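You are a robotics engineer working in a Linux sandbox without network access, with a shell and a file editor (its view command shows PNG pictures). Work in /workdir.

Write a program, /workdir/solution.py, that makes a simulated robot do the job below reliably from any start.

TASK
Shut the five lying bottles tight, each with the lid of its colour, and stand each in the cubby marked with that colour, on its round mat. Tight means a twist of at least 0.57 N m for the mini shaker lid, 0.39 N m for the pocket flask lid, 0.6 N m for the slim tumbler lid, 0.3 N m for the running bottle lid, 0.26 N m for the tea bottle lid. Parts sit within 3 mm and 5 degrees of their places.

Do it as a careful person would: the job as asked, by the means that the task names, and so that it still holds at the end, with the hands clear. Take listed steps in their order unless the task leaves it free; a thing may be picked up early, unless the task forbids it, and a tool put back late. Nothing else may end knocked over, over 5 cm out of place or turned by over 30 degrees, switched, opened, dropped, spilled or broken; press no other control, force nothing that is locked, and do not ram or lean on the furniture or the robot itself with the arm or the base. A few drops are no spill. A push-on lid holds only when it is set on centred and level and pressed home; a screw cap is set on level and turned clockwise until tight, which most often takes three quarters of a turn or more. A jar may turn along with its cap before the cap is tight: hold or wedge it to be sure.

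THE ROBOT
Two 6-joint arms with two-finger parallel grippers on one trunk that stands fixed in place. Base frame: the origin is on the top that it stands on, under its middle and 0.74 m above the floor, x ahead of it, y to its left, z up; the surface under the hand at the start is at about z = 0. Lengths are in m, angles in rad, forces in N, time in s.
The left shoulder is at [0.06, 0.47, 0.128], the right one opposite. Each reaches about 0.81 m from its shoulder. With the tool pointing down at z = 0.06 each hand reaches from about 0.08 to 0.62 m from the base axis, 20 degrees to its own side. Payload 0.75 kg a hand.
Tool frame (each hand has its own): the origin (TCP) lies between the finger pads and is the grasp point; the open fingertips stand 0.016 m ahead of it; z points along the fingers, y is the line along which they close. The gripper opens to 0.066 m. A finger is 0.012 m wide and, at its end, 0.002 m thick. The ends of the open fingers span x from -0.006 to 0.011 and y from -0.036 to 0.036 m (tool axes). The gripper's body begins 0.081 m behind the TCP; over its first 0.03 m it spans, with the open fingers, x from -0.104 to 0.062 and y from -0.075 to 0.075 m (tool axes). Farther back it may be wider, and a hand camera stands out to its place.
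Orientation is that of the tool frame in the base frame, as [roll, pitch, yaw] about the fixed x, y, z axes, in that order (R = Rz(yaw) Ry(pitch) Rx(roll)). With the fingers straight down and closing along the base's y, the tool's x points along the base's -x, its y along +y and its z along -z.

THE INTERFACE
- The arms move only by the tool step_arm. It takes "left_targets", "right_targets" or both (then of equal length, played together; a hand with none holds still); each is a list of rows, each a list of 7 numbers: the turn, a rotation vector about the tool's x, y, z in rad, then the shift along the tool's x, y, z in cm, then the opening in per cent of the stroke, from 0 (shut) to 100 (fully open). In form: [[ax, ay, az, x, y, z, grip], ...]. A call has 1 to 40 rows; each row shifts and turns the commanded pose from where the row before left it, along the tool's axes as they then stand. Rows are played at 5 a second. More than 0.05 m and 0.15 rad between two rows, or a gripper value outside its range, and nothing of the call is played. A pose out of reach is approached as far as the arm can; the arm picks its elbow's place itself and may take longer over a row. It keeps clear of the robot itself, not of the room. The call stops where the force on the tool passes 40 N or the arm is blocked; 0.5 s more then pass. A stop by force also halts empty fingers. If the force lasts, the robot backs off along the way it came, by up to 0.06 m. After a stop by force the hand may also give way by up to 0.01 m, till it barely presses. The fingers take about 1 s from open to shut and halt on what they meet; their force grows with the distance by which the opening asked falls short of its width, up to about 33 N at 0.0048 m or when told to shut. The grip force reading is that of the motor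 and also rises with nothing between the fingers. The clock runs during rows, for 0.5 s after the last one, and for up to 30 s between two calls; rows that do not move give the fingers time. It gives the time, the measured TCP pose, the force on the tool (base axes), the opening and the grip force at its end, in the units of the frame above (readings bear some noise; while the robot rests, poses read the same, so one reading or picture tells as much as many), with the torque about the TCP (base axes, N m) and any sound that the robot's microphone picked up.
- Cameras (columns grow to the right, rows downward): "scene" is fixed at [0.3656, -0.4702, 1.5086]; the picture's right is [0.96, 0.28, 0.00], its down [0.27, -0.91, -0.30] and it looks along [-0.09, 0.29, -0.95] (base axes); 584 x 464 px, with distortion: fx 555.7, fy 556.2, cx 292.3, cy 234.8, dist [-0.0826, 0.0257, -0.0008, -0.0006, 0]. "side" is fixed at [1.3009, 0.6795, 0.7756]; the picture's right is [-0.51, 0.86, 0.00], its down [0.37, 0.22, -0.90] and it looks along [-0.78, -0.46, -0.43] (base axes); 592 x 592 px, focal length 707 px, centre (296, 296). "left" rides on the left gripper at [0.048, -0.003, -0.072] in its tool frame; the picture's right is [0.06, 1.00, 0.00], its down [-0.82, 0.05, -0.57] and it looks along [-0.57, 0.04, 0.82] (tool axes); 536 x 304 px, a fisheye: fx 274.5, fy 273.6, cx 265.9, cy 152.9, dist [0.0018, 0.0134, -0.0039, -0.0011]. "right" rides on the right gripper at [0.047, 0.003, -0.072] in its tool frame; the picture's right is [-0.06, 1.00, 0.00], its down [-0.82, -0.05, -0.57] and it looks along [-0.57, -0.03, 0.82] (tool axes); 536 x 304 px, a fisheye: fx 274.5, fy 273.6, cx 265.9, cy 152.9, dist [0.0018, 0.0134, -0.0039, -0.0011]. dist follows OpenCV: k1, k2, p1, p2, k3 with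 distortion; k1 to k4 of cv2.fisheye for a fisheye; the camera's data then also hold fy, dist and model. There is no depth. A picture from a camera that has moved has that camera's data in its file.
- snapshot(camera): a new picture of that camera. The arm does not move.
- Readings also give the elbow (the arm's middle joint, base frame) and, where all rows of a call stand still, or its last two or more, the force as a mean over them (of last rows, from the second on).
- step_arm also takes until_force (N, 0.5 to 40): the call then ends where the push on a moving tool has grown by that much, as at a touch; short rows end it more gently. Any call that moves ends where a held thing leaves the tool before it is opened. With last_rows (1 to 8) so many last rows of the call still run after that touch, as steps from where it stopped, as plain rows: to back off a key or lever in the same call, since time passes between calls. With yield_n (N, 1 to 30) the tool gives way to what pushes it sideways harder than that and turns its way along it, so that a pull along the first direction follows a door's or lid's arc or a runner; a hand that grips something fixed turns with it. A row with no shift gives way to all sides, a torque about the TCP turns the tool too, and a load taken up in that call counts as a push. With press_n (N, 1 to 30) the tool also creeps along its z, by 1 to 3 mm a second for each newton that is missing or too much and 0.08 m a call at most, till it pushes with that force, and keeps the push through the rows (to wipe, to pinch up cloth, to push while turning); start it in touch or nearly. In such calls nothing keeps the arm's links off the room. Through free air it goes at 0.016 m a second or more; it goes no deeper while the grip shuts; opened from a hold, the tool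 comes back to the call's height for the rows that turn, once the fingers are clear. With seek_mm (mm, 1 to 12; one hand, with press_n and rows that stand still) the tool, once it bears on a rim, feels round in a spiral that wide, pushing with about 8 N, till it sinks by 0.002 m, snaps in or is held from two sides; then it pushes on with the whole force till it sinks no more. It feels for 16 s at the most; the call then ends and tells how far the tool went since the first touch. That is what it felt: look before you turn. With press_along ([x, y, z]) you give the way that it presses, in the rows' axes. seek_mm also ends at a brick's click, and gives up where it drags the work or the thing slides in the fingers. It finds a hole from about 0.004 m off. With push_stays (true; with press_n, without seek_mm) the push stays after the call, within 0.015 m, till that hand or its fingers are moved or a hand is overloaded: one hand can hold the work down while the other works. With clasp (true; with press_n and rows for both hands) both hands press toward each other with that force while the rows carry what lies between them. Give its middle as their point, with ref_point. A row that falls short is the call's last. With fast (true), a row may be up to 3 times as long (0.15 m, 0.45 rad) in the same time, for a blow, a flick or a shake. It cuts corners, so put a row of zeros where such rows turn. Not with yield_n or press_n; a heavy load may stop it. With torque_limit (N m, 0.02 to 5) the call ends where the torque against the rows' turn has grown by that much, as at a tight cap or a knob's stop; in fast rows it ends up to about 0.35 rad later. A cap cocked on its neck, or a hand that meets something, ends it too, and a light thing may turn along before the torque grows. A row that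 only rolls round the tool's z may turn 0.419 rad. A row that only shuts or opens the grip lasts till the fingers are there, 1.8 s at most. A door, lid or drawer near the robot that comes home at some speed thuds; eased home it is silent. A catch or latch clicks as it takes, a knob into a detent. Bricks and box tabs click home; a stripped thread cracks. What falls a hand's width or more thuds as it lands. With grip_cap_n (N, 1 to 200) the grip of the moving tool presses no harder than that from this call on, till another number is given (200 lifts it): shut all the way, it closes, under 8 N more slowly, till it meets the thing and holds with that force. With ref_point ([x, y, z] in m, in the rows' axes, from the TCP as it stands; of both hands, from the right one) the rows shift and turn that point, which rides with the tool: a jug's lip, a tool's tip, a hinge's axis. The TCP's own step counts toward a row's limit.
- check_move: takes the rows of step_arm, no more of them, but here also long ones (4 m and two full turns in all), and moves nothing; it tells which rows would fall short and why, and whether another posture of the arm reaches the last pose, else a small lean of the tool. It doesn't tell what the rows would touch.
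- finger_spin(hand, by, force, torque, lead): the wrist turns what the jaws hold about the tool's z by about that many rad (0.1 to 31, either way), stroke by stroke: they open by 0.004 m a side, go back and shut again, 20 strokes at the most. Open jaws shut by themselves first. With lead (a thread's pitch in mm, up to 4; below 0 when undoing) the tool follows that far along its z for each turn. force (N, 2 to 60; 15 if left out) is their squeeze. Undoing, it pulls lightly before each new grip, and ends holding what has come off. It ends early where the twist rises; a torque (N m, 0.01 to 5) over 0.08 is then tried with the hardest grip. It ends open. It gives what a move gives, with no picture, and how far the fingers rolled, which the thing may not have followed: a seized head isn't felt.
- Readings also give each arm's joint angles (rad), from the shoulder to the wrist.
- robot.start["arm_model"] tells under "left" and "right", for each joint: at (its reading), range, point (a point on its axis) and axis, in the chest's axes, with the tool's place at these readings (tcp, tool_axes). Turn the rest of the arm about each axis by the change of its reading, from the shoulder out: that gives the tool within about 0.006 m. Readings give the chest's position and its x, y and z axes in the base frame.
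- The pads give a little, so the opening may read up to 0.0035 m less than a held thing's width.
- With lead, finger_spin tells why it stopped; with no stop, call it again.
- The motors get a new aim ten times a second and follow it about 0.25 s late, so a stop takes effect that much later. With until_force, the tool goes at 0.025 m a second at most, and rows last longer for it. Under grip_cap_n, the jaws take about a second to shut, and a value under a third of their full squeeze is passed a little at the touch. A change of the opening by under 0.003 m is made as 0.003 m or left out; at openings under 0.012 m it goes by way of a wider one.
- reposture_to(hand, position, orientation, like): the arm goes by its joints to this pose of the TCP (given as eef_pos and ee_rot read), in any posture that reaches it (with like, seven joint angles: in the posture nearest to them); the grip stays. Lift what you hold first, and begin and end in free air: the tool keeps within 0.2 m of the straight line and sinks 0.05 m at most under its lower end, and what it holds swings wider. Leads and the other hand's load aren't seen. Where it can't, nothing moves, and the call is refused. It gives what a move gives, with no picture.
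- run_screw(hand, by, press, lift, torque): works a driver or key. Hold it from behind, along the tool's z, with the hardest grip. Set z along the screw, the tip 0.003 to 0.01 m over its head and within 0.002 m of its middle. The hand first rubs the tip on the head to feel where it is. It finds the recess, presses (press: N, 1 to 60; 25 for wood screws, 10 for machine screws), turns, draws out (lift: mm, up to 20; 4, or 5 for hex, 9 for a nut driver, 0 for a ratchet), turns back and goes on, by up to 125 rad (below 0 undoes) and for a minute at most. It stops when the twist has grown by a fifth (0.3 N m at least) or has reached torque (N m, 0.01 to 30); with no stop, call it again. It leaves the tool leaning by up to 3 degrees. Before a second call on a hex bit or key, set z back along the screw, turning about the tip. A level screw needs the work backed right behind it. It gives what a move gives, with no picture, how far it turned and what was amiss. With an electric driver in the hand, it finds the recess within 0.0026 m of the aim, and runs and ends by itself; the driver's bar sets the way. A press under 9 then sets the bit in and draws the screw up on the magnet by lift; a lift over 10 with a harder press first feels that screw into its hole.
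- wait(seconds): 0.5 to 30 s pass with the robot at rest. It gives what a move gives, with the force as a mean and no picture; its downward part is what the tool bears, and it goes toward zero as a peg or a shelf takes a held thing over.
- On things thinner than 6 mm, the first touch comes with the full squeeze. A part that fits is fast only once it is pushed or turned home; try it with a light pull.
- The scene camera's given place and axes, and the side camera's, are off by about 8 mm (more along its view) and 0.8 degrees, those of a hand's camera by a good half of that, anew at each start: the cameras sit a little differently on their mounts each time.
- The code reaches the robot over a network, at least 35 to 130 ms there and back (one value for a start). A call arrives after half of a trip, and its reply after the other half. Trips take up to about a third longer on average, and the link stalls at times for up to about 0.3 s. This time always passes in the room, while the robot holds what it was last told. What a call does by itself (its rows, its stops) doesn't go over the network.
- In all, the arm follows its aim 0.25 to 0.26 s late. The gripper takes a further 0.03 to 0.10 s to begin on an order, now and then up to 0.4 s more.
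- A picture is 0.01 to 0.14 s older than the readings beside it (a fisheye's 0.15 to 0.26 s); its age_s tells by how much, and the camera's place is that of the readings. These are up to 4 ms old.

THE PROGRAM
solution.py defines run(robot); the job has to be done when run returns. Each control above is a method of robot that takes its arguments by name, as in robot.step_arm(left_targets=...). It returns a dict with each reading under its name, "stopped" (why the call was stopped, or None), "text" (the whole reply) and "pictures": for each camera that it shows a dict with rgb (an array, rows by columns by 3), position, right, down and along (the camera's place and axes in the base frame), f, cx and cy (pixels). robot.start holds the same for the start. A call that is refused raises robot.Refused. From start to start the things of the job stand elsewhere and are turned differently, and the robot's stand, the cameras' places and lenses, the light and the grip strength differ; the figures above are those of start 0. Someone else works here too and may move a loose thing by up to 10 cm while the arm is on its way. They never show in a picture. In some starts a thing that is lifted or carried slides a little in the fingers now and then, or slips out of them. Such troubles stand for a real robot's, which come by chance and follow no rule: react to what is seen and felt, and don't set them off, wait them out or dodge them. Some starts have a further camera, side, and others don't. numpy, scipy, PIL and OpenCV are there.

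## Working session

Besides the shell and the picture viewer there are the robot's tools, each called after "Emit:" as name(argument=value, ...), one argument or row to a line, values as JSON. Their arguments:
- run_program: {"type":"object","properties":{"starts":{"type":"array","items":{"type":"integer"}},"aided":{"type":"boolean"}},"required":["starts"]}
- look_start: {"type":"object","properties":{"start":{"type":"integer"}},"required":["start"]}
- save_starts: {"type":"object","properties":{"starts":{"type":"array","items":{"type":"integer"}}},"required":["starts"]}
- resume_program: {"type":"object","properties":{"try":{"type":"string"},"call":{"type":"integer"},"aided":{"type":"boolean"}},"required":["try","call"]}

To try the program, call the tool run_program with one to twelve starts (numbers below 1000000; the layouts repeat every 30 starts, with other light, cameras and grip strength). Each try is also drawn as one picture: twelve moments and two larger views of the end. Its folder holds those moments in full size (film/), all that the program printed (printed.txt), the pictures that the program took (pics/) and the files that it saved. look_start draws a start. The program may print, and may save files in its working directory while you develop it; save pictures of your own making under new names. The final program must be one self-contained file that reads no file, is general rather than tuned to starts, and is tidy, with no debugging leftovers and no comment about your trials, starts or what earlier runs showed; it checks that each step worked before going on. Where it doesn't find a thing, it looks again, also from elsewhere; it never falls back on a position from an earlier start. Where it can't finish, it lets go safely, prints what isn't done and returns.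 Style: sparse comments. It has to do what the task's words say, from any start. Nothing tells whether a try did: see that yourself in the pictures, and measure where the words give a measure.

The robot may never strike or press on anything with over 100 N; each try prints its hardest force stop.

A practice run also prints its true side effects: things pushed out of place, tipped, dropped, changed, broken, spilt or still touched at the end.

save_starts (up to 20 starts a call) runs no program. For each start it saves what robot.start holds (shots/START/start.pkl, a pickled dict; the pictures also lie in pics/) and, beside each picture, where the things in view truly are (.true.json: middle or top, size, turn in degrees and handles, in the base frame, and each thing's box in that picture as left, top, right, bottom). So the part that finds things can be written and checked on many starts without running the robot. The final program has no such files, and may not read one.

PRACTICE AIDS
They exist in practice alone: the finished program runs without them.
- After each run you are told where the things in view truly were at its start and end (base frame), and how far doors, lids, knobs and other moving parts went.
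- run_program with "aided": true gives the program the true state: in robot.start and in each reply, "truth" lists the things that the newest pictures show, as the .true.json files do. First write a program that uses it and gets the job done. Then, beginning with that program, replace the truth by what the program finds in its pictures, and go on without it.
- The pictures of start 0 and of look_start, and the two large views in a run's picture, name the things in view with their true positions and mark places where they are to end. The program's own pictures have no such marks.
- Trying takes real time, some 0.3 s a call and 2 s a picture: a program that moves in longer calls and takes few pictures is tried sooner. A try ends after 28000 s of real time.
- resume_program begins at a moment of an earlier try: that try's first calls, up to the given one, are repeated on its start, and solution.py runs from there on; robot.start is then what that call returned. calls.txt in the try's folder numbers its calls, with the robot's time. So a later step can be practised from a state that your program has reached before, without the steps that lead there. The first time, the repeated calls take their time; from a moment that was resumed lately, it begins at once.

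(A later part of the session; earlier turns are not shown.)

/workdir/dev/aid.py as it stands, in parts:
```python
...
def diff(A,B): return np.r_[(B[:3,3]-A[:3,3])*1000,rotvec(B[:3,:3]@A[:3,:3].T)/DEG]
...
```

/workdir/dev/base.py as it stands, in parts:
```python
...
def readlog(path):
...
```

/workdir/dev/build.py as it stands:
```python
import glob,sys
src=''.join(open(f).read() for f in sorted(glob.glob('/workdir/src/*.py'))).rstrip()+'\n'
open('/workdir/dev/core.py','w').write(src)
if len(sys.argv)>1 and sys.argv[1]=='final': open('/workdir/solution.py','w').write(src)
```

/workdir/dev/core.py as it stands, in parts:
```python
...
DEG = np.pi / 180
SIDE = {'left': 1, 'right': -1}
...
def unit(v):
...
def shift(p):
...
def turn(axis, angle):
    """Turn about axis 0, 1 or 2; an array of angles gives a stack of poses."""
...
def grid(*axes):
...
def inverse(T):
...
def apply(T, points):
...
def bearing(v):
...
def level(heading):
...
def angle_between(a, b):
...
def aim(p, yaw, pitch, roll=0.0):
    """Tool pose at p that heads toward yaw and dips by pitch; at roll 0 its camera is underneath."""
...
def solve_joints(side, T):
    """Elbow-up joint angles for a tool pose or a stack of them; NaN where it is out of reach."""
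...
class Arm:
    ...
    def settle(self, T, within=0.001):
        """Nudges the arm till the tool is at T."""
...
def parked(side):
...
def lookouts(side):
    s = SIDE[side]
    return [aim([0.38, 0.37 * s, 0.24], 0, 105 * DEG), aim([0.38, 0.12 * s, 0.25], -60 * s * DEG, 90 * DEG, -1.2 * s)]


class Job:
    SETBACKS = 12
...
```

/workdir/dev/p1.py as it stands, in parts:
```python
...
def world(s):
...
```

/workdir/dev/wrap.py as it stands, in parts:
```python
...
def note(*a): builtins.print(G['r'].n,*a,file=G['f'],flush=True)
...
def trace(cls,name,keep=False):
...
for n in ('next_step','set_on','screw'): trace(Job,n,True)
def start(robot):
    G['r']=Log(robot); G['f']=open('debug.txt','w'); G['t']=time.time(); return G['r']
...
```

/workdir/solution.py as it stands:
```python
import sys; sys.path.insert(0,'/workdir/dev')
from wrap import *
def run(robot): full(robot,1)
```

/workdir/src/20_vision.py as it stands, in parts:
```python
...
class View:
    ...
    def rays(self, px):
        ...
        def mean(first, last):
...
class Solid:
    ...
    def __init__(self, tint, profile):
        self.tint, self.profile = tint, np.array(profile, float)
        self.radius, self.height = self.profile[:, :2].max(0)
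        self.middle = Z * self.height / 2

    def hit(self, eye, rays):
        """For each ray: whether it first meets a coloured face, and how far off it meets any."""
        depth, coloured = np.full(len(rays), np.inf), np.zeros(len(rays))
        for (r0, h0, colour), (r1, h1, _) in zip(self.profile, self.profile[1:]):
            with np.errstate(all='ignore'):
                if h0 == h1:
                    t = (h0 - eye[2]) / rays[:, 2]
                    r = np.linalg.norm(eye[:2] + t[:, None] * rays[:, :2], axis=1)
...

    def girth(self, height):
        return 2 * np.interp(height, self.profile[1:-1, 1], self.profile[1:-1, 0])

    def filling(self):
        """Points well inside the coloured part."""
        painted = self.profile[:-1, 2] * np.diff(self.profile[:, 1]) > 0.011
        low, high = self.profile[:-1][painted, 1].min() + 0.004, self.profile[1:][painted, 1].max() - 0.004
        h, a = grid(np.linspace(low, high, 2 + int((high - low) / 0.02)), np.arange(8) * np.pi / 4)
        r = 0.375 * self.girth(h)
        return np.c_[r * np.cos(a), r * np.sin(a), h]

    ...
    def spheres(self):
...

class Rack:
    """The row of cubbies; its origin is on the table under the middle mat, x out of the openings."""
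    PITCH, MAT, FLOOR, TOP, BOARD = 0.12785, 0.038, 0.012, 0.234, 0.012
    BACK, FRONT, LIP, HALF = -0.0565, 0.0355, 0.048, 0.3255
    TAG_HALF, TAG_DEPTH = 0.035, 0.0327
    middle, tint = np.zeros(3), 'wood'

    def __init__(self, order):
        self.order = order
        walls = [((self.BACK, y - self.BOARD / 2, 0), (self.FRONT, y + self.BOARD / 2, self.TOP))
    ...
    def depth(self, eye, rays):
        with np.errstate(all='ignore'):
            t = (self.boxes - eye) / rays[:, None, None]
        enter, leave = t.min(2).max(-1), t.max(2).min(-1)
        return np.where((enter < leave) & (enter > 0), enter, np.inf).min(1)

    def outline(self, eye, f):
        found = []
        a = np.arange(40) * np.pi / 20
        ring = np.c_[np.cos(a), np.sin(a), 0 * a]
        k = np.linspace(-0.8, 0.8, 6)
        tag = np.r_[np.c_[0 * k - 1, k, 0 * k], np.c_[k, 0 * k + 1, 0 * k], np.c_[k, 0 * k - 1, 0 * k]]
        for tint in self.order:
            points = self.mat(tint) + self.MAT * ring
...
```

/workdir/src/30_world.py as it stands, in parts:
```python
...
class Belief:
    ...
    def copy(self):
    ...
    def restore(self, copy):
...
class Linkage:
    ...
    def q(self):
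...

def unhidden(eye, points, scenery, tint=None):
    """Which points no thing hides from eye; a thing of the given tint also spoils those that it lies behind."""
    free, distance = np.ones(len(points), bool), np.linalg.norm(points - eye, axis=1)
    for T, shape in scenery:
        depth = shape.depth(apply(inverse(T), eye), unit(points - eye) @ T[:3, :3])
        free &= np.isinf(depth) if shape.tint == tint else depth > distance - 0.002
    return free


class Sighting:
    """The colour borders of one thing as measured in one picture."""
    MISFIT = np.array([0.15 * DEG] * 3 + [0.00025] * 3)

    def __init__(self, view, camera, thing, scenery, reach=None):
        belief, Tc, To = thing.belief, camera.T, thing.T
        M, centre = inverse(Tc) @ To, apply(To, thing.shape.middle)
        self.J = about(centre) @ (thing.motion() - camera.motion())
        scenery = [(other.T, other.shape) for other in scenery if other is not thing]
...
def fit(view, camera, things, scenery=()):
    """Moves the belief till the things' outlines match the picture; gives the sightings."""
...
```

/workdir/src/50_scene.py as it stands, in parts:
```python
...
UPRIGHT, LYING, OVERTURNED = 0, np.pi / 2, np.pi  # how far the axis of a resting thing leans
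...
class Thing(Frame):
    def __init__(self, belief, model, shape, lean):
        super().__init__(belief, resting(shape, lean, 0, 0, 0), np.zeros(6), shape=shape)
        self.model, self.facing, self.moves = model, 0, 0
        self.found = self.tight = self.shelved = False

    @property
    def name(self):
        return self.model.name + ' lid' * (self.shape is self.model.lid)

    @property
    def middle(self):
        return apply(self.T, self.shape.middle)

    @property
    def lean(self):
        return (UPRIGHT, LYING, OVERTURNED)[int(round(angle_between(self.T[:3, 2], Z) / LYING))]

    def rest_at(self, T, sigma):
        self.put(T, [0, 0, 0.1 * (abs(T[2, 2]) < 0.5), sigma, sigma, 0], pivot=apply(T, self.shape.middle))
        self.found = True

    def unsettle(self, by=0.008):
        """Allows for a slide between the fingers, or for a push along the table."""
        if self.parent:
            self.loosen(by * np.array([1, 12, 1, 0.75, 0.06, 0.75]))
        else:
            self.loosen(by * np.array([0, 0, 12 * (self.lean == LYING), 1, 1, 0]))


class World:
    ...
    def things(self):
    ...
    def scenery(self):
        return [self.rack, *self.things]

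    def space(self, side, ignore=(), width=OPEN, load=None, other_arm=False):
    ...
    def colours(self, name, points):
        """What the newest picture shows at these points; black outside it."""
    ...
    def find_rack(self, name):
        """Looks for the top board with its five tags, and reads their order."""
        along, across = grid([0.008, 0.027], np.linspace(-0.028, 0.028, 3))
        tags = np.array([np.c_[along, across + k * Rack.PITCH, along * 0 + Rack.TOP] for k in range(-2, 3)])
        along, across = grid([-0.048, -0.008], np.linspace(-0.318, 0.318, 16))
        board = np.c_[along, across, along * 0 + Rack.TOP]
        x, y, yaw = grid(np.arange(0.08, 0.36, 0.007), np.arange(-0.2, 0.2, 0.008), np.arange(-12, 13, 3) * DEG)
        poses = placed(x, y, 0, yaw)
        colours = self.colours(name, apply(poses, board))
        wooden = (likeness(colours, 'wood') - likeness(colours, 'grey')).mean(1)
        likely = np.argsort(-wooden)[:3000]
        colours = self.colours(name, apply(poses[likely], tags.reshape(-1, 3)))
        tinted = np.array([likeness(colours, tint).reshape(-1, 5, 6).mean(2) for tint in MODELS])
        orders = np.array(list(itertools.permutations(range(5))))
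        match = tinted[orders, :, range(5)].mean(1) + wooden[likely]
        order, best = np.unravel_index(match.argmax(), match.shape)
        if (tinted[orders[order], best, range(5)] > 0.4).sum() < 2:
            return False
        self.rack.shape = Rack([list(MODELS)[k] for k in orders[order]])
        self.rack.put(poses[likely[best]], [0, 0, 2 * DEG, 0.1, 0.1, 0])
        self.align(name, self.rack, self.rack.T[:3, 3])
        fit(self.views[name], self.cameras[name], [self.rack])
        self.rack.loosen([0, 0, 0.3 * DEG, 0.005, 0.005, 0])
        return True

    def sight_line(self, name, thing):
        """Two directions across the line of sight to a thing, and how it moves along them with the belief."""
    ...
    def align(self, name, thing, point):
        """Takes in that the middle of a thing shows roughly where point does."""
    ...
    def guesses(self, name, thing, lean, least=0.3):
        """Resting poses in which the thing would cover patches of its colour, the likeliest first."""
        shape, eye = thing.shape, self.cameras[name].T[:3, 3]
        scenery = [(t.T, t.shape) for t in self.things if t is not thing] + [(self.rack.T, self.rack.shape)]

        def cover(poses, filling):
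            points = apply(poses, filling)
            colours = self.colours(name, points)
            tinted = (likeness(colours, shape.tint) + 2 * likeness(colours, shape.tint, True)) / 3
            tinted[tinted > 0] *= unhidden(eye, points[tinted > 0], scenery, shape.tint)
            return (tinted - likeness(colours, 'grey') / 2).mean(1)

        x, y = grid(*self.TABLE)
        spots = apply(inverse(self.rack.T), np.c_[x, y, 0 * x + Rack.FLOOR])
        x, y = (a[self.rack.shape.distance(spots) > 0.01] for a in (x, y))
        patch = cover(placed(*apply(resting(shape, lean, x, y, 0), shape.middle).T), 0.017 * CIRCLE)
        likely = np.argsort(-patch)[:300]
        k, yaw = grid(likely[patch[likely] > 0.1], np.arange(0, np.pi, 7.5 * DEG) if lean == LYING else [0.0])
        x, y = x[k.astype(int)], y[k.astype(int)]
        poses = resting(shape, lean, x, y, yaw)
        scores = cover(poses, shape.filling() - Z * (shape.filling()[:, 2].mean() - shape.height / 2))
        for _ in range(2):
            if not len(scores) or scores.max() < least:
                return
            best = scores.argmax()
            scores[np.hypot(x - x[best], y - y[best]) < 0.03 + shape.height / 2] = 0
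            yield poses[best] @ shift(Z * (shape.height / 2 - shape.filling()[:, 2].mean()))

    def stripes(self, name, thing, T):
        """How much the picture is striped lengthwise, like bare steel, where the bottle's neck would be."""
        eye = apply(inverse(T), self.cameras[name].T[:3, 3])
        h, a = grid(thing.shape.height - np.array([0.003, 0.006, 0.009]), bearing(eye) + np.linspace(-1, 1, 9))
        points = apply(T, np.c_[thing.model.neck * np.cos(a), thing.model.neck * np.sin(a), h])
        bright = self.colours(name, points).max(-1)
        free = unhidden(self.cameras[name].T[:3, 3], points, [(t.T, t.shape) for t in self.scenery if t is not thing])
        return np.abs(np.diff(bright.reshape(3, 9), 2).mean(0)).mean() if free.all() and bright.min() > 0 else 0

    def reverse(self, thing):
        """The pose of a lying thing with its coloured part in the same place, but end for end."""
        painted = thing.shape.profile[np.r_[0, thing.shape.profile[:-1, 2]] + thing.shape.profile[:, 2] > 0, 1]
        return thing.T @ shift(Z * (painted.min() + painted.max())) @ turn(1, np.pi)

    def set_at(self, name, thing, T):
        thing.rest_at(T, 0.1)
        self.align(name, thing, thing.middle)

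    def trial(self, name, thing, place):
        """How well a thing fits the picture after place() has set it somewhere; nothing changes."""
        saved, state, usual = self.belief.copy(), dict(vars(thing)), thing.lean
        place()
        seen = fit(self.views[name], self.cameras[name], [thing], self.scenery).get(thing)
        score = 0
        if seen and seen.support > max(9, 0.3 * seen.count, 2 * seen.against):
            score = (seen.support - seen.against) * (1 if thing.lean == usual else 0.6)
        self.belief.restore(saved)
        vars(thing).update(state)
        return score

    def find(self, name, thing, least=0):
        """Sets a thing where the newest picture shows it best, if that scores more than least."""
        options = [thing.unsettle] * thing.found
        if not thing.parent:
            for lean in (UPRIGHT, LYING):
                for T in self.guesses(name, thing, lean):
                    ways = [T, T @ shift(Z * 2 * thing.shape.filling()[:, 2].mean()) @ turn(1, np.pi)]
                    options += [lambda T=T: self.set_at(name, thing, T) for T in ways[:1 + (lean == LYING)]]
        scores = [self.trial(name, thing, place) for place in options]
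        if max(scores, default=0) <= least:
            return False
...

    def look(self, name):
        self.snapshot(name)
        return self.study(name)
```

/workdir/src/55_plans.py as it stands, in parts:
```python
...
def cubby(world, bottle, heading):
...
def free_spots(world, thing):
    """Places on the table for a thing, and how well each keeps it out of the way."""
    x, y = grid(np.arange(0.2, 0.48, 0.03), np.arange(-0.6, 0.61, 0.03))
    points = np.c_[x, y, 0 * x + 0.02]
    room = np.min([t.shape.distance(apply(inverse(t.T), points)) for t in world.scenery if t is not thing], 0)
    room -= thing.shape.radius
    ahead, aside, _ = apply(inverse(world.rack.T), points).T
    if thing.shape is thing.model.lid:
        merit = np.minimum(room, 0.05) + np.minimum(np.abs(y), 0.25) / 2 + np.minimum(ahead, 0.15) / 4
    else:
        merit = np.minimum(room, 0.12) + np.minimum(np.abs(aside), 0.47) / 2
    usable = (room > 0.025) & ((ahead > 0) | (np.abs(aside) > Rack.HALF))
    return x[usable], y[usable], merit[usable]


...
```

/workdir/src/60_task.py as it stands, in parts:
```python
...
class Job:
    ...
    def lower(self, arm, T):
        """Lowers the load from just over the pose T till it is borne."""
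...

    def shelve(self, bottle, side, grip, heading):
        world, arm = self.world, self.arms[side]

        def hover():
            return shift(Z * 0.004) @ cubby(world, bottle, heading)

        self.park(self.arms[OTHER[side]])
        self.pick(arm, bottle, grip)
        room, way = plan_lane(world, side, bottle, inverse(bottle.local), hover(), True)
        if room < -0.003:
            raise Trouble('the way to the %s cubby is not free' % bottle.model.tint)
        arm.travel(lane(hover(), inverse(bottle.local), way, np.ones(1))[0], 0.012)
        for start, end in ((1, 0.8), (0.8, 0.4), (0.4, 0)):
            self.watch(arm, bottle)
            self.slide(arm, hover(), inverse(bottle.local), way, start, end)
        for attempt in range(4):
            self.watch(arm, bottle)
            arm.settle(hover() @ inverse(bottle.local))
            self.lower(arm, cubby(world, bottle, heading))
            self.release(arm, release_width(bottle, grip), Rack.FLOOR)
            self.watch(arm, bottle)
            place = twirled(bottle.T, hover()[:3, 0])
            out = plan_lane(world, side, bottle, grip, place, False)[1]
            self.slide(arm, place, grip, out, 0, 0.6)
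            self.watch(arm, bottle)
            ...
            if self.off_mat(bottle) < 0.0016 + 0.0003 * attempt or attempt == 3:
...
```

```bash
cd /workdir/dev; python3 show.py 017_start0 484,486,494,496,502,508 2 1.15; python3 - <<'EOF'
from base import *
for n,name,kw,res in readlog('/workdir/runs/017_start0'):
    if 484<=n<=509:
        if 'clock' in res: print(n,len(kw['left_targets']),np.sum(kw['left_targets'],0)[3:6].round(2),kw['left_targets'][-1][6],res['left_eef_pos'],res['left_width'],res['left_contact_force'],res['stopped'])
        else: print(n,[(t['centre'],t['tilt']) for t in res['truth'] if t['name']=='tea bottle'])
EOF
```

```text
484 [([0.258, 0.05, 0.105], 6)]
485 8 [1.58 0.13 3.38] 0.0 [0.2138, 0.0455, 0.1603] 0.0496 [11.2, -13.0, -1.4] None
486 [([0.213, 0.05, 0.091], 0)]
487 3 [-0.77 -0.06  0.18] 0.0 [0.2125, 0.0443, 0.1591] 0.0496 [4.4, -6.1, -0.1] None
488 3 [-0.19  0.09 -0.17] 0.0 [0.2122, 0.0456, 0.1597] 0.0496 [-6.6, 8.3, -3.0] None
489 3 [-0.13 -0.02 -0.19] 0.0 [0.215, 0.0442, 0.1605] 0.0496 [-9.6, 11.3, -3.1] None
490 3 [ 0.54  0.23 -0.26] 0.0 [0.216, 0.0447, 0.1594] 0.0496 [8.8, -11.6, -1.3] None
491 3 [0.09 0.07 0.1 ] 0.0 [0.2154, 0.045, 0.1585] 0.0496 [11.0, -14.6, -2.7] None
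492 4 [-0.5   0.1   0.33] 0.0 [0.2156, 0.0465, 0.1568] 0.0496 [8.6, -13.0, -0.5] None
493 1 [0. 0. 0.] 88.030303 [0.2154, 0.0468, 0.1565] 0.0576 [8.9, -13.5, -0.3] None
494 [([0.215, 0.051, 0.087], 0)]
495 10 [-1.59  0.62 -5.38] 88.030303 [0.2668, 0.054, 0.1729] 0.0576 [7.5, -9.1, 0.1] None
496 [([0.215, 0.051, 0.087], 0)]
497 10 [ 2.38 -0.49  5.4 ] 88.030303 [0.2156, 0.0474, 0.1611] 0.0576 [7.3, -9.8, -0.4] None
498 3 [-0.81 -0.22  0.46] 88.030303 [0.2148, 0.0463, 0.1594] 0.0576 [-8.7, 11.0, -1.0] None
499 3 [-0.39  0.13  0.25] 88.030303 [0.2158, 0.047, 0.1566] 0.0576 [1.8, -2.3, 2.6] None
500 1 [0. 0. 0.] 0.0 [0.2158, 0.0471, 0.1565] 0.0496 [2.0, -1.5, 3.3] None
501 3 [ 1.36  0.05 -0.92] 0.0 [0.2156, 0.0483, 0.1571] 0.0496 [4.2, -6.1, -4.4] None
502 [([0.214, 0.052, 0.087], 0)]
503 4 [-0.59 -0.28  0.2 ] 0.0 [0.2131, 0.0446, 0.162] 0.0496 [-9.6, 11.8, -3.2] None
504 3 [-0.13  0.07 -0.03] 0.0 [0.2136, 0.0448, 0.1621] 0.0496 [-1.3, 1.2, 0.7] None
505 3 [-0.16  0.1   0.06] 0.0 [0.2137, 0.0454, 0.162] 0.0496 [-0.9, 0.1, 1.1] None
506 4 [-0.76 -0.    0.35] 0.0 [0.215, 0.0456, 0.1575] 0.0496 [2.6, -3.5, 3.2] None
507 1 [0. 0. 0.] 88.030303 [0.2151, 0.0457, 0.157] 0.0576 [2.0, -2.6, 3.4] None
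508 [([0.204, 0.05, 0.087], 1)]
509 [([0.203, 0.049, 0.087], 0)]
```

View /workdir/pics/m.png

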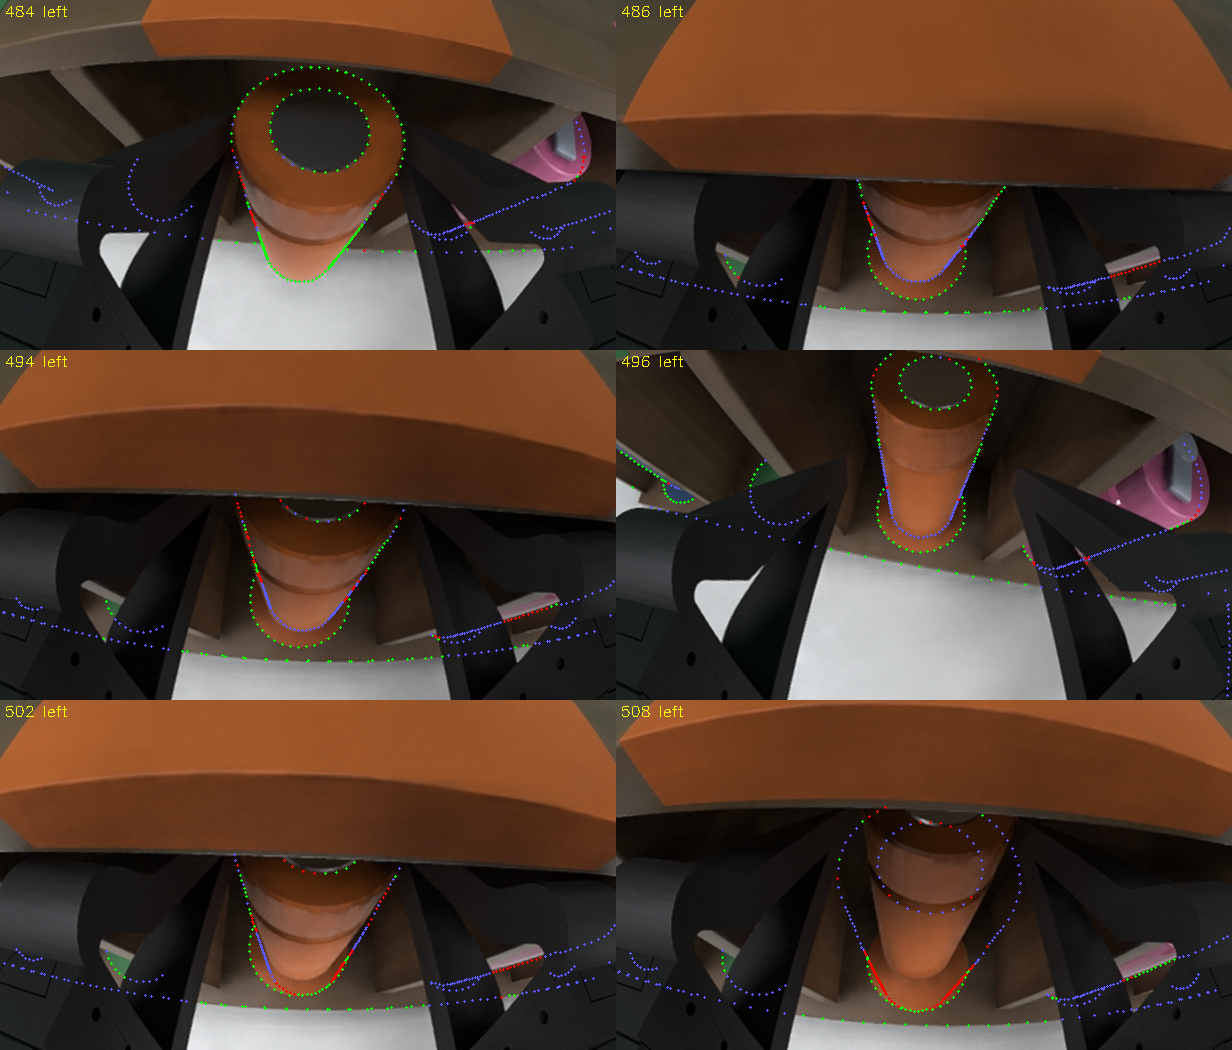

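```bash
cd /workdir/dev; grep -n "piS:[0-9/]*(.,-1" ../runs/017_start0/debug.txt | head -1 | cut -c1-150;  python3 show.py 017_start0 116,464,363,174 2 1.15
```

```text
110:255 look left d1.8 rack:13/3 piS:13/4(8,-10,-1) gr:11/0(-4,-1,-1) crL:78/0(-1,-0,0) grL:37/0(-2,2,5) orL:80/0(-3,-0,1) 
```

View /workdir/pics/m.png

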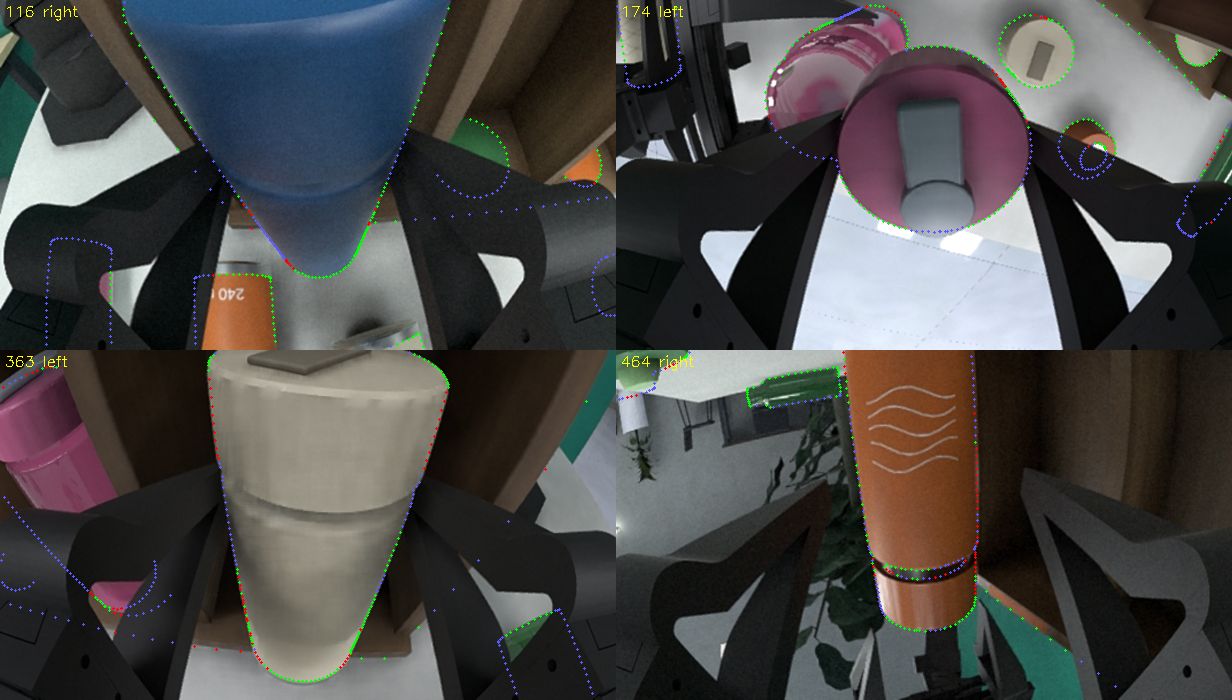

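```bash
cd /workdir; python3 - <<'EOF'
p='src/20_vision.py'; s=open(p).read()
s=s.replace('''class Rack:
''','''class Balls:
    """Spheres round an arm, as something that hides things."""
    T, tint = np.eye(4), 'black'

    def __init__(self, centres, radii):
        self.centres, self.radii, self.shape = centres, radii, self

    def depth(self, eye, rays):
        along = rays @ (self.centres - eye).T
        beyond = ((self.centres - eye) ** 2).sum(1) - self.radii ** 2
        with np.errstate(invalid='ignore'):
            t = along - np.sqrt(along ** 2 - beyond)
        return np.where(t > 0.02, t, np.inf).min(1)

    def blends(self, eye, rays, tint):
        return False


class Rack:
''')
s=s.replace('''    def girth(self, height):''','''    def blends(self, eye, rays, tint):
        """Which rays meet something of this tint, against which no border of that tint would show."""
        return np.isfinite(self.depth(eye, rays)) if tint == self.tint else False

    def girth(self, height):''')
s=s.replace('''        return np.where((enter < leave) & (enter > 0), enter, np.inf).min(1)
''','''        return np.where((enter < leave) & (enter > 0), enter, np.inf).min(1)

    def blends(self, eye, rays, tint):
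        if tint not in self.order:
            return tint == self.tint and np.isfinite(self.depth(eye, rays))
        mat = self.mat(tint)
        floor = eye + rays * (mat[2] - eye[2]) / np.minimum(rays[:, 2:], -1e-6)
        return np.linalg.norm(floor - mat, axis=1) < self.MAT + 0.004
''')
s=s.replace("            return tint == self.tint and np.isfinite(self.depth(eye, rays))\n","            return False\n")
open(p,'w').write(s)

p='src/30_world.py'; s=open(p).read()
a=s.index('def unhidden'); b=s.index('class Sighting')
s=s[:a]+'''def unhidden(eye, points, scenery, tint=None):
    """Which points nothing hides from eye; given a tint, also with nothing of that tint behind them."""
    free, distance = np.ones(len(points), bool), np.linalg.norm(points - eye, axis=1)
    for T, shape in scenery:
        sight = apply(inverse(T), eye), unit(points - eye) @ T[:3, :3]
        free &= (shape.depth(*sight) > distance - 0.002) & np.logical_not(shape.blends(*sight, tint))
    return free


'''+s[b:]
open(p,'w').write(s)

p='src/50_scene.py'; s=open(p).read()
s=s.replace('''        return [self.rack, *self.things]
''','''        return [self.rack, *self.things, *(Balls(*arm.spheres()) for arm in self.arms.values())]

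    def others(self, thing):
        return [(other.T, other.shape) for other in self.scenery if other is not thing]
''')
s=s.replace('''        scenery = [(t.T, t.shape) for t in self.things if t is not thing] + [(self.rack.T, self.rack.shape)]
''','''        scenery = self.others(thing)
''')
a=s.index('    def stripes'); b=s.index('    def look(self')
s=s[:a]+'''    def stripes(self, name, thing, T):
        """How much the picture is striped lengthwise, like bare steel, where the bottle's neck would be."""
        eye = self.cameras[name].T[:3, 3]
        h, a = grid(thing.shape.height - np.array([0.003, 0.006, 0.009]),
                    bearing(apply(inverse(T), eye)) + np.linspace(-1, 1, 9))
        points = apply(T, thing.model.neck * level(a) + Z * h[:, None])
        bright = self.colours(name, points).max(-1)
        if bright.min() == 0 or not unhidden(eye, points, self.others(thing)).all():
            return np.nan
        return np.abs(np.diff(bright.reshape(3, 9), 2).mean(0)).mean()

    def check_facing(self, name, bottle):
        """A steel bottle's colour ends alike at foot and neck, so the neck's shine tells which is which."""
        T = bottle.shape.end_for_end(bottle.T)
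        bottle.facing += np.nan_to_num(self.stripes(name, bottle, bottle.T) - self.stripes(name, bottle, T))
        if bottle.facing < 0:
            bottle.facing = -bottle.facing
            self.set_at(name, bottle, T)
            fit(self.views[name], self.cameras[name], [bottle], self.scenery)

    def set_at(self, name, thing, T):
        thing.rest_at(T, 0.1)
        self.align(name, thing, thing.middle)

    def trial(self, name, thing, place):
        """How well a thing fits the picture after place() has set it somewhere; nothing changes."""
        saved, state, axis = self.belief.copy(), dict(vars(thing)), thing.T[:3, 2]
        place()
        seen = fit(self.views[name], self.cameras[name], [thing], self.scenery).get(thing)
        score, alike = 0, axis @ thing.T[:3, 2]
        if seen and seen.support > max(24 if name in SIDE else 10, 0.3 * seen.count, 2 * seen.against):
            score = (seen.support - seen.against) * (1 if alike > 0.5 else 0.9 if alike < -0.5 else 0.6)
        self.belief.restore(saved)
        vars(thing).update(state)
        return score

    def find(self, name, thing, least=0):
        """Sets a thing where the newest picture shows it best, if that scores more than least."""
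        options = [thing.unsettle] * thing.found
        for lean in () if thing.parent else (UPRIGHT, LYING):
            for T in self.guesses(name, thing, lean):
                ways = sorted([T, thing.shape.end_for_end(T)], key=lambda way: -way[:3, 2] @ thing.T[:3, 2])
                for T in [T] if lean == UPRIGHT else ways[:1] if thing.two_faced else ways:
                    options.append(lambda T=T: self.set_at(name, thing, T))
        scores = [self.trial(name, thing, place) for place in options]
        if max(scores, default=0) <= least:
            return False
        options[int(np.argmax(scores))]()
        thing.facing = 0.05
        return True

    def study(self, name):
        """Corrects the belief by the newest picture, and searches it for what is not where it was."""
        view, camera = self.views[name], self.cameras[name]
        loose = [t for t in self.things if not t.parent and not t.shelved]
        known = [self.rack, *(t for t in self.things if not t.shelved)] if name in SIDE else loose
        for thing in sorted(loose, key=lambda t: angle_between(t.middle - camera.T[:3, 3], camera.T[:3, 2])):
            J = self.sight_line(name, thing)[1]
            if name not in SIDE:
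                thing.unsettle(0.003)
            elif np.trace(J @ self.belief.P @ J.T) > 0.011 ** 2:
                for T in itertools.islice(self.guesses(name, thing, thing.lean, 0.65), 1):
                    self.align(name, thing, apply(T, thing.shape.middle))
        before = self.belief.copy()
        seen = fit(view, camera, known, self.scenery)
        doubtful = [t for t in self.things if t in seen and seen[t].against > 4 + 0.4 * seen[t].support]
        if doubtful:
            self.belief.restore(before)
            fit(view, camera, [t for t in known if t not in doubtful], self.scenery)
        for thing in self.wanted:
            old = seen[thing] if thing in doubtful else None
            if old or not thing.found:
                if self.find(name, thing, max(0, old.support - old.against + 5) if old else 0):
                    seen.update(fit(view, camera, [thing], self.scenery))
                elif old and old.against > max(15, 2 * old.support, 0.4 * old.count) and not thing.parent:
                    thing.found = False
        for thing in self.things:
            if thing in seen and not thing.parent:
                if thing.two_faced and thing.lean == LYING:
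                    self.check_facing(name, thing)
                if name not in SIDE:
                    thing.unsettle(0.003)
        return seen

'''+s[b:]
s=s.replace('''    @property
    def middle(self):
        return apply(self.T''','''    @property
    def two_faced(self):
        return self.model.steel and self.shape is self.model.bottle

    @property
    def middle(self):
        return apply(self.T''')
s=s.replace('''        scores = cover(poses, shape.filling() - Z * (shape.filling()[:, 2].mean() - shape.height / 2))
''','''        centring = shift(shape.middle - Z * shape.painted.mean()) if lean == LYING else np.eye(4)
        scores = cover(poses @ centring, shape.filling())
''').replace("yield poses[best] @ shift(Z * (shape.height / 2 - shape.filling()[:, 2].mean()))","yield poses[best] @ centring")
open(p,'w').write(s)

p='src/20_vision.py'; s=open(p).read()
s=s.replace('''        self.middle = Z * self.height / 2

    def hit''','''        self.middle = Z * self.height / 2
        wide = self.profile[:-1, 2] * np.diff(self.profile[:, 1]) > 0.011
        self.painted = np.array([self.profile[:-1][wide, 1].min(), self.profile[1:][wide, 1].max()])

    def end_for_end(self, T):
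        """The pose that has the coloured part in the same place, but the other way round."""
        return T @ shift(Z * (self.painted.sum() + 0.003)) @ turn(1, np.pi)

    def hit''')
s=s.replace('''        painted = self.profile[:-1, 2] * np.diff(self.profile[:, 1]) > 0.011
        low, high = self.profile[:-1][painted, 1].min() + 0.004, self.profile[1:][painted, 1].max() - 0.004
''','''        low, high = self.painted + [0.004, -0.004]
''')
open(p,'w').write(s)
p='src/55_plans.py'; s=open(p).read()
s=s.replace("for t in world.scenery if t is not thing], 0)","for t in [world.rack, *world.things] if t is not thing], 0)")
open(p,'w').write(s)

p='src/60_task.py'; s=open(p).read()
s=s.replace('''            arm.settle(hover() @ inverse(bottle.local))
            self.lower(arm, cubby(world, bottle, heading))
''','''            self.seat(arm, cubby(world, bottle, heading))
''')
s=s.replace('''    def shelve(self, bottle, side, grip, heading):''','''    def seat(self, arm, T):
        """Lowers the load onto the pose T, and again with a better aim if it strays on the way down."""
        bottle, stray = arm.load, np.zeros(3)
        for _ in range(3):
            aimed = shift(-stray / 2) @ T
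            arm.settle(shift(Z * 0.004) @ aimed @ inverse(bottle.local), 0.0015)
            self.lower(arm, aimed)
            stray = (bottle.T - T)[:3, 3] * [1, 1, 0]
            if np.linalg.norm(stray) < 0.0014:
                return

    def shelve(self, bottle, side, grip, heading):''')
open(p,'w').write(s)
p='dev/wrap.py'; s=open(p).read()
s=s.replace("def start(robot):",'''_glide=Arm.glide
def glide(a,T,*x,**k):
    _glide(a,T,*x,**k); note('  glide',a.side[0],diff(T,a.T).round(1),'q3 %.2f'%a.q[2])
Arm.glide=glide
def start(robot):''')
open(p,'w').write(s)
EOF
python3 dev/build.py; cd dev; cat >> d2.py <<'EOF'
    print(s,[(t.model.tint,round(float(t.facing),2)) for t in w.things if t.two_faced])
EOF
(OMP_NUM_THREADS=1 python3 d2.py 1,2,3,4,6,9 > /tmp/a.txt 2>&1 & OMP_NUM_THREADS=1 python3 d2.py 13,17,20,26,28,39 > /tmp/b.txt 2>&1; wait); cat /tmp/a.txt /tmp/b.txt
```

```text
1 3 scene med [6.1 8.6] max 2.1 []  12s
1 12 right med [ 1.3 -3.6] max 2.6 [] [215.5  -2.9] 20s
1 [('blue', 0.66), ('cream', 0.59), ('orange', 0.54)]
2 3 scene med [-24.2  21.4] max 3.9 []  13s
2 12 right med [ 5.1 -2.4] max 3.8 [] [219.2  -3.9] 19s
2 [('blue', 0.79), ('cream', 0.45), ('orange', 0.46)]
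3 3 scene med [ 4.8 -0.9] max 8.3 []  14s
3 12 right med [-2.3 -2. ] max 1.8 [] [212.1  -2.2] 22s
3 [('blue', 0.31), ('cream', 0.36), ('orange', 0.91)]
4 3 scene med [-29.8  11.3] max 5.7 []  13s
4 12 right med [1.1 3.7] max 2.7 [] [214.6  51.5] 23s
4 [('blue', 1.31), ('cream', 0.64), ('orange', 0.53)]
6 3 scene med [-24.7  -2.2] max 2.0 []  13s
6 12 right med [-5.6 -1.3] max 2.9 [] [158.2  -2. ] 23s
6 [('blue', 0.65), ('cream', 0.46), ('orange', 0.54)]
9 3 scene med [ 29.5 -16.9] max 4.5 []  13s
9 12 right med [5.2 2.7] max 3.3 [] [230.6  49.7] 22s
9 [('blue', 0.54), ('cream', 0.87), ('orange', 0.48)]
13 3 scene med [-7.1 -1. ] max 3.5 []  12s
13 12 right med [-2.6 -4.4] max 1.6 [] [211.6  -6.1] 19s
13 [('blue', 0.64), ('cream', 1.15), ('orange', 0.97)]
17 3 scene med [-2.8  9.8] max 2.9 []  13s
17 12 right med [ 4.3 -0.1] max 3.0 [] [219.   49.9] 21s
17 [('blue', 1.1), ('cream', 1.0), ('orange', 1.21)]
20 3 scene med [7.7 1.7] max 10.3 []  13s
20 12 right med [ 1.2 -0.1] max 2.3 [] [168.1  -6.1] 23s
20 [('blue', 0.42), ('cream', 0.5), ('orange', 0.05)]
26 3 scene med [-4.3 30. ] max 3.1 []  12s
26 12 right med [ 6.8 -3.1] max 2.2 [] [220.9  46.9] 21s
26 [('blue', 0.3), ('cream', 0.65), ('orange', 0.3)]
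28 3 scene med [ 3.1 14.9] max 11.0 []  13s
28 12 right med [ 2.6 -1.5] max 1.5 [] [216.7  -1.5] 19s
28 [('blue', 0.77), ('cream', 0.65), ('orange', 1.15)]
39 3 scene med [ 3.  15.3] max 2.9 []  14s
39 12 right med [4.7 3.9] max 3.2 [] [219.5  53. ] 25s
39 [('blue', 0.26), ('cream', 0.82), ('orange', 0.37)]
```

```bash
cd /workdir; python3 - <<'EOF'
p='src/50_scene.py'; s=open(p).read()
s=s.replace("        scenery = self.others(thing)\n","        scenery = [(t.T, t.shape) for t in [self.rack, *self.things] if t is not thing]\n")
s=s.replace('''
    def others(self, thing):
        return [(other.T, other.shape) for other in self.scenery if other is not thing]
''','')
s=s.replace("        if bright.min() == 0 or not unhidden(eye, points, self.others(thing)).all():","        scenery = [(other.T, other.shape) for other in self.scenery if other is not thing]\n        if bright.min() == 0 or not unhidden(eye, points, scenery).all():")
open(p,'w').write(s)
p='src/60_task.py'; s=open(p).read()
s=s.replace('''    return [aim([0.38, 0.37 * s, 0.24], 0, 105 * DEG), aim([0.38, 0.12 * s, 0.25], -60 * s * DEG, 90 * DEG, -1.2 * s)]
''','''    return [aim([0.38, 0.37 * s, 0.24], 0, 105 * DEG),
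            aim([0.38, 0.12 * s, 0.25], -60 * s * DEG, 90 * DEG, -1.2 * s),
            aim([0.37, 0.2 * s, 0.24], -145 * s * DEG, 30 * DEG, np.pi)]
''')
open(p,'w').write(s)
EOF
python3 dev/build.py; cd dev; python3 - <<'EOF'
from core import *
for h in SIDE: print([solve_joints(h,T).round(2).tolist() for T in lookouts(h)+[parked(h)]])
EOF
OMP_NUM_THREADS=1 timeout 500 python3 sim.py 9; sed -i 's/full(robot,1)/full(robot,4)/' ../solution.py
```

```text
[[0.26, 0.09, 1.45, 0.07, 1.86, 0.27], [0.83, 0.45, 0.86, 0.0, 1.83, 0.98], [0.36, 0.45, 1.23, 0.92, 2.02, 1.15], [-0.36, -0.41, 1.74, 0.0, 1.82, -0.36]]
[[0.26, 0.09, 1.45, 0.07, 1.86, 0.27], [0.83, 0.45, 0.86, 0.0, 1.83, 0.98], [0.36, 0.45, 1.23, 0.92, 2.02, 1.15], [-0.36, -0.41, 1.74, 0.0, 1.82, -0.36]]
9 [0.214, 0.05] OK calls 309 t 651 cpu 46 (9), shut P>, shelve P<, (15), shut O>, shelve O<, (11), shut C>, shelve C<, (9), shut B<, shelve B>, (-1000), move Gl>, (18), shut G<, shelve G>
```

Emit:
run_program(
  starts=[1,2,4,6],
  aided=true,
)

```text
start 1: the program ran to its end; ended at 1327 s after 730 calls; force stops 1, the hardest at 40 N; side effects: none; picture: runs/018_start1/film.png
truly, at the start (base frame, m): mini shaker middle [0.433, -0.413, 0.028], turned 99.0 degrees; pocket flask middle [0.381, 0.29, 0.024], turned 93.0 degrees; slim tumbler middle [0.412, -0.194, 0.027], turned 94.0 degrees; running bottle middle [0.301, 0.434, 0.027], turned 109.0 degrees; tea bottle middle [0.377, -0.298, 0.026], turned 89.0 degrees; mini shaker lid middle [0.393, 0.043, 0.015], turned 102.0 degrees; pocket flask lid middle [0.389, -0.118, 0.016], turned 95.0 degrees; slim tumbler lid middle [0.385, 0.137, 0.014], turned 91.0 degrees; running bottle lid middle [0.478, 0.022, 0.018], turned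 106.0 degrees; tea bottle lid middle [0.426, 0.221, 0.014], turned 90.0 degrees
truly, at the end (base frame, m): mini shaker middle [0.214, 0.129, 0.085], turned 156.0 degrees; pocket flask middle [0.212, -0.256, 0.091], turned -1.0 degrees; slim tumbler middle [0.213, 0.257, 0.08], turned 143.0 degrees; running bottle middle [0.217, -0.129, 0.091], turned 39.0 degrees; tea bottle middle [0.223, -0.002, 0.087], turned -97.0 degrees; mini shaker lid middle [0.214, 0.129, 0.156], turned -34.0 degrees; pocket flask lid middle [0.212, -0.256, 0.17], turned -30.0 degrees; slim tumbler lid middle [0.213, 0.257, 0.145], turned 132.0 degrees; running bottle lid middle [0.217, -0.129, 0.172], turned 160.0 degrees; tea bottle lid middle [0.223, -0.002, 0.16], turned 112.0 degrees
19 STEP shut mini shaker right 55.6
101 STEP shelve mini shaker left 213.4
130 STEP shut tea bottle right 261.8
203 STEP shelve tea bottle right 413.7
237 Setback: the right arm was stopped: stopped in row 4 (right hand): the force on the tool passed its limit at 40 N (the readings are from after the stop); the c
255 STEP shut pocket flask left 511.2
345 STEP shelve pocket flask right 668.7
375 STEP shut slim tumbler right 716.2
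459 STEP shelve slim tumbler left 858.0
520 STEP move running bottle lid right 950.3
544 STEP shut running bottle left 994.3
628 STEP shelve running bottle right 1153.3
691 Setback: the running bottle is not where it should be
710 Setback: nothing more is in sight and within reach
728 Setback: nothing more is in sight and within reach
730 Not done: the running bottle is not in its cubby.
730 Not done: the tea bottle is not in its cubby.
end 730 1326.6 real 2337

start 2: the program crashed; ended at 858 s after 505 calls; force stops 0; side effects: bottle shaker is still touched; bottle shaker/cap is still touched; picture: runs/018_start2/film.png
truly, at the start (base frame, m): mini shaker middle [0.336, -0.409, 0.028], turned 77.0 degrees; pocket flask middle [0.43, 0.309, 0.024], turned 84.0 degrees; slim tumbler middle [0.353, -0.227, 0.027], turned 84.0 degrees; running bottle middle [0.379, 0.4, 0.027], turned 95.0 degrees; tea bottle middle [0.371, -0.306, 0.026], turned 88.0 degrees; mini shaker lid middle [0.469, 0.028, 0.015], turned 80.0 degrees; pocket flask lid middle [0.375, -0.095, 0.016], turned 86.0 degrees; slim tumbler lid middle [0.38, 0.104, 0.014], turned 81.0 degrees; running bottle lid middle [0.451, -0.042, 0.018], turned 92.0 degrees; tea bottle lid middle [0.429, 0.211, 0.014], turned 89.0 degrees
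truly, at the end (base frame, m): mini shaker middle [0.349, 0.015, 0.098], turned -151.0 degrees; pocket flask middle [0.213, -0.257, 0.091], turned 40.0 degrees; slim tumbler middle [0.213, 0.257, 0.08], turned 150.0 degrees; running bottle middle [0.379, 0.4, 0.027], turned 95.0 degrees; tea bottle middle [0.215, -0.001, 0.087], turned -104.0 degrees; mini shaker lid middle [0.42, 0.301, 0.189], turned 156.0 degrees; pocket flask lid middle [0.213, -0.257, 0.17], turned -102.0 degrees; slim tumbler lid middle [0.213, 0.257, 0.145], turned 125.0 degrees; running bottle lid middle [0.451, -0.042, 0.018], turned 92.0 degrees; tea bottle lid middle [0.215, -0.001, 0.16], turned -62.0 degrees
19 STEP shut pocket flask left 51.6
94 STEP move pocket flask right 181.7
116 STEP shut slim tumbler right 236.0
213 STEP shelve slim tumbler left 413.9
270 STEP shelve pocket flask right 497.8
325 STEP shut tea bottle right 572.8
396 STEP shelve tea bottle right 697.6
455 STEP move mini shaker lid left 779.3
474 STEP shut mini shaker right 814.3
505 Setback: the mini shaker is not where it should be
505 Setback: no place for the mini shaker lid
505 Setback: no place for the mini shaker lid
505 Setback: no place for the mini shaker lid
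Traceback (most recent call last):
  File "solution.py", line 3, in run
    def run(robot): full(robot,4)
                    ~~~~^^^^^^^^^
  File "/workdir/dev/wrap.py", line 60, in full
    Job.SETBACKS=setbacks; core.run(start(robot)); builtins.print('end',G['r'].n,G['r'].last['clock'],'real %.0f'%(time.time()-G['t']))
                           ~~~~~~~~^^^^^^^^^^^^^^
  File "/workdir/dev/core.py", line 1730, in run
    job.let_go()
    ~~~~~~~~~~^^
  File "/workdir/dev/wrap.py", line 41, in g
    return f(s,*a,**k)
  File "/workdir/dev/core.py", line 1709, in let_go
    self.put_aside(arm)
    ~~~~~~~~~~~~~~^^^^^
  File "/workdir/dev/wrap.py", line 41, in g
    return f(s,*a,**k)
  File "/workdir/dev/core.py", line 1512, in put_aside
    raise Trouble('no place for the %s' % thing.name)
core.Trouble: no place for the mini shaker lid

start 4: the program ran to its end; ended at 1222 s after 690 calls; force stops 0; side effects: none; picture: runs/018_start4/film.png
truly, at the start (base frame, m): mini shaker middle [0.383, -0.379, 0.028], turned 82.0 degrees; pocket flask middle [0.387, 0.357, 0.024], turned 90.0 degrees; slim tumbler middle [0.371, -0.183, 0.027], turned 86.0 degrees; running bottle middle [0.405, 0.519, 0.027], turned 81.0 degrees; tea bottle middle [0.375, -0.275, 0.026], turned 85.0 degrees; mini shaker lid middle [0.483, 0.068, 0.015], turned 85.0 degrees; pocket flask lid middle [0.376, -0.051, 0.016], turned 92.0 degrees; slim tumbler lid middle [0.386, 0.149, 0.014], turned 83.0 degrees; running bottle lid middle [0.372, 0.072, 0.018], turned 78.0 degrees; tea bottle lid middle [0.462, 0.239, 0.014], turned 86.0 degrees
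truly, at the end (base frame, m): mini shaker middle [0.213, 0.177, 0.085], turned 120.0 degrees; pocket flask middle [0.215, -0.206, 0.113], turned 175.0 degrees; slim tumbler middle [0.374, -0.213, 0.027], turned 105.0 degrees; running bottle middle [0.214, -0.078, 0.091], turned 46.0 degrees; tea bottle middle [0.375, -0.281, 0.026], turned 91.0 degrees; mini shaker lid middle [0.213, 0.177, 0.156], turned -180.0 degrees; pocket flask lid middle [0.215, -0.206, 0.028], turned 88.0 degrees; slim tumbler lid middle [0.382, 0.357, 0.014], turned 84.0 degrees; running bottle lid middle [0.214, -0.078, 0.172], turned -160.0 degrees; tea bottle lid middle [0.379, 0.477, 0.014], turned -3.0 degrees
19 STEP shut pocket flask left 53.6
78 Setback: the right hand did not get hold of the pocket flask lid
98 STEP move pocket flask left 220.4
120 STEP shut pocket flask left 258.8
162 STEP shelve pocket flask right 329.4
194 STEP move mini shaker lid left 382.3
215 STEP shut mini shaker right 417.2
292 STEP shelve mini shaker left 553.5
364 STEP move running bottle lid left 653.4
384 STEP shut running bottle left 693.5
489 STEP shelve running bottle right 881.7
533 Setback: the running bottle is not where it should be
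552 STEP move slim tumbler lid left 989.1
573 STEP move tea bottle lid left 1020.8
594 STEP move slim tumbler lid left 1053.0
613 STEP move tea bottle lid left 1082.2
630 STEP move slim tumbler lid left 1112.6
650 STEP move tea bottle lid left 1145.6
669 Setback: nothing more is in sight and within reach
688 Setback: nothing more is in sight and within reach
690 Not done: the slim tumbler is not shut and in its cubby.
690 Not done: the running bottle is not in its cubby.
690 Not done: the tea bottle is not shut and in its cubby.
end 690 1222.1 real 2058

start 6: the program ran to its end; ended at 1181 s after 646 calls; force stops 0; side effects: none; picture: runs/018_start6/film.png
truly, at the start (base frame, m): mini shaker middle [0.353, -0.421, 0.028], turned 88.0 degrees; pocket flask middle [0.336, 0.293, 0.024], turned 94.0 degrees; slim tumbler middle [0.313, -0.191, 0.027], turned 87.0 degrees; running bottle middle [0.32, 0.434, 0.027], turned 78.0 degrees; tea bottle middle [0.317, -0.298, 0.026], turned 92.0 degrees; mini shaker lid middle [0.4, 0.034, 0.015], turned 91.0 degrees; pocket flask lid middle [0.35, -0.115, 0.016], turned 96.0 degrees; slim tumbler lid middle [0.323, 0.141, 0.014], turned 84.0 degrees; running bottle lid middle [0.265, -0.011, 0.018], turned 75.0 degrees; tea bottle lid middle [0.339, 0.222, 0.014], turned 93.0 degrees
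truly, at the end (base frame, m): mini shaker middle [0.165, 0.128, 0.085], turned 110.0 degrees; pocket flask middle [0.162, -0.257, 0.091], turned 9.0 degrees; slim tumbler middle [0.163, 0.256, 0.08], turned 134.0 degrees; running bottle middle [0.258, 0.565, 0.079], turned -135.0 degrees; tea bottle middle [0.165, -0.001, 0.087], turned 123.0 degrees; mini shaker lid middle [0.165, 0.128, 0.156], turned 8.0 degrees; pocket flask lid middle [0.162, -0.257, 0.17], turned -15.0 degrees; slim tumbler lid middle [0.163, 0.256, 0.145], turned -109.0 degrees; running bottle lid middle [0.27, 0.035, 0.018], turned -3.0 degrees; tea bottle lid middle [0.165, -0.001, 0.16], turned 46.0 degrees
19 STEP shut mini shaker right 54.8
99 STEP shelve mini shaker left 216.4
132 STEP shut tea bottle right 267.8
210 STEP shelve tea bottle left 410.0
283 STEP shut pocket flask left 516.2
361 STEP shelve pocket flask right 655.3
389 STEP shut slim tumbler right 701.1
485 STEP shelve slim tumbler left 876.0
517 STEP shut running bottle left 928.2
567 Setback: the right arm cannot go straight there
576 Setback: the right arm was stopped: stopped in row 19 (right hand): the arm was blocked (hand on the other arm); the commanded pose is now the measured one
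603 STEP shut running bottle left 1096.5
613 Setback: the right arm was stopped: stopped in row 4 (right hand): the arm was blocked (forearm on something outside); the commanded pose is now the measured o
632 STEP shut running bottle left 1153.2
643 Setback: the right arm was stopped: stopped in row 4 (right hand): the arm was blocked (forearm on something outside); the commanded pose is now the measured o
646 Not done: the running bottle is not shut and in its cubby.
end 646 1181.0 real 2099
```

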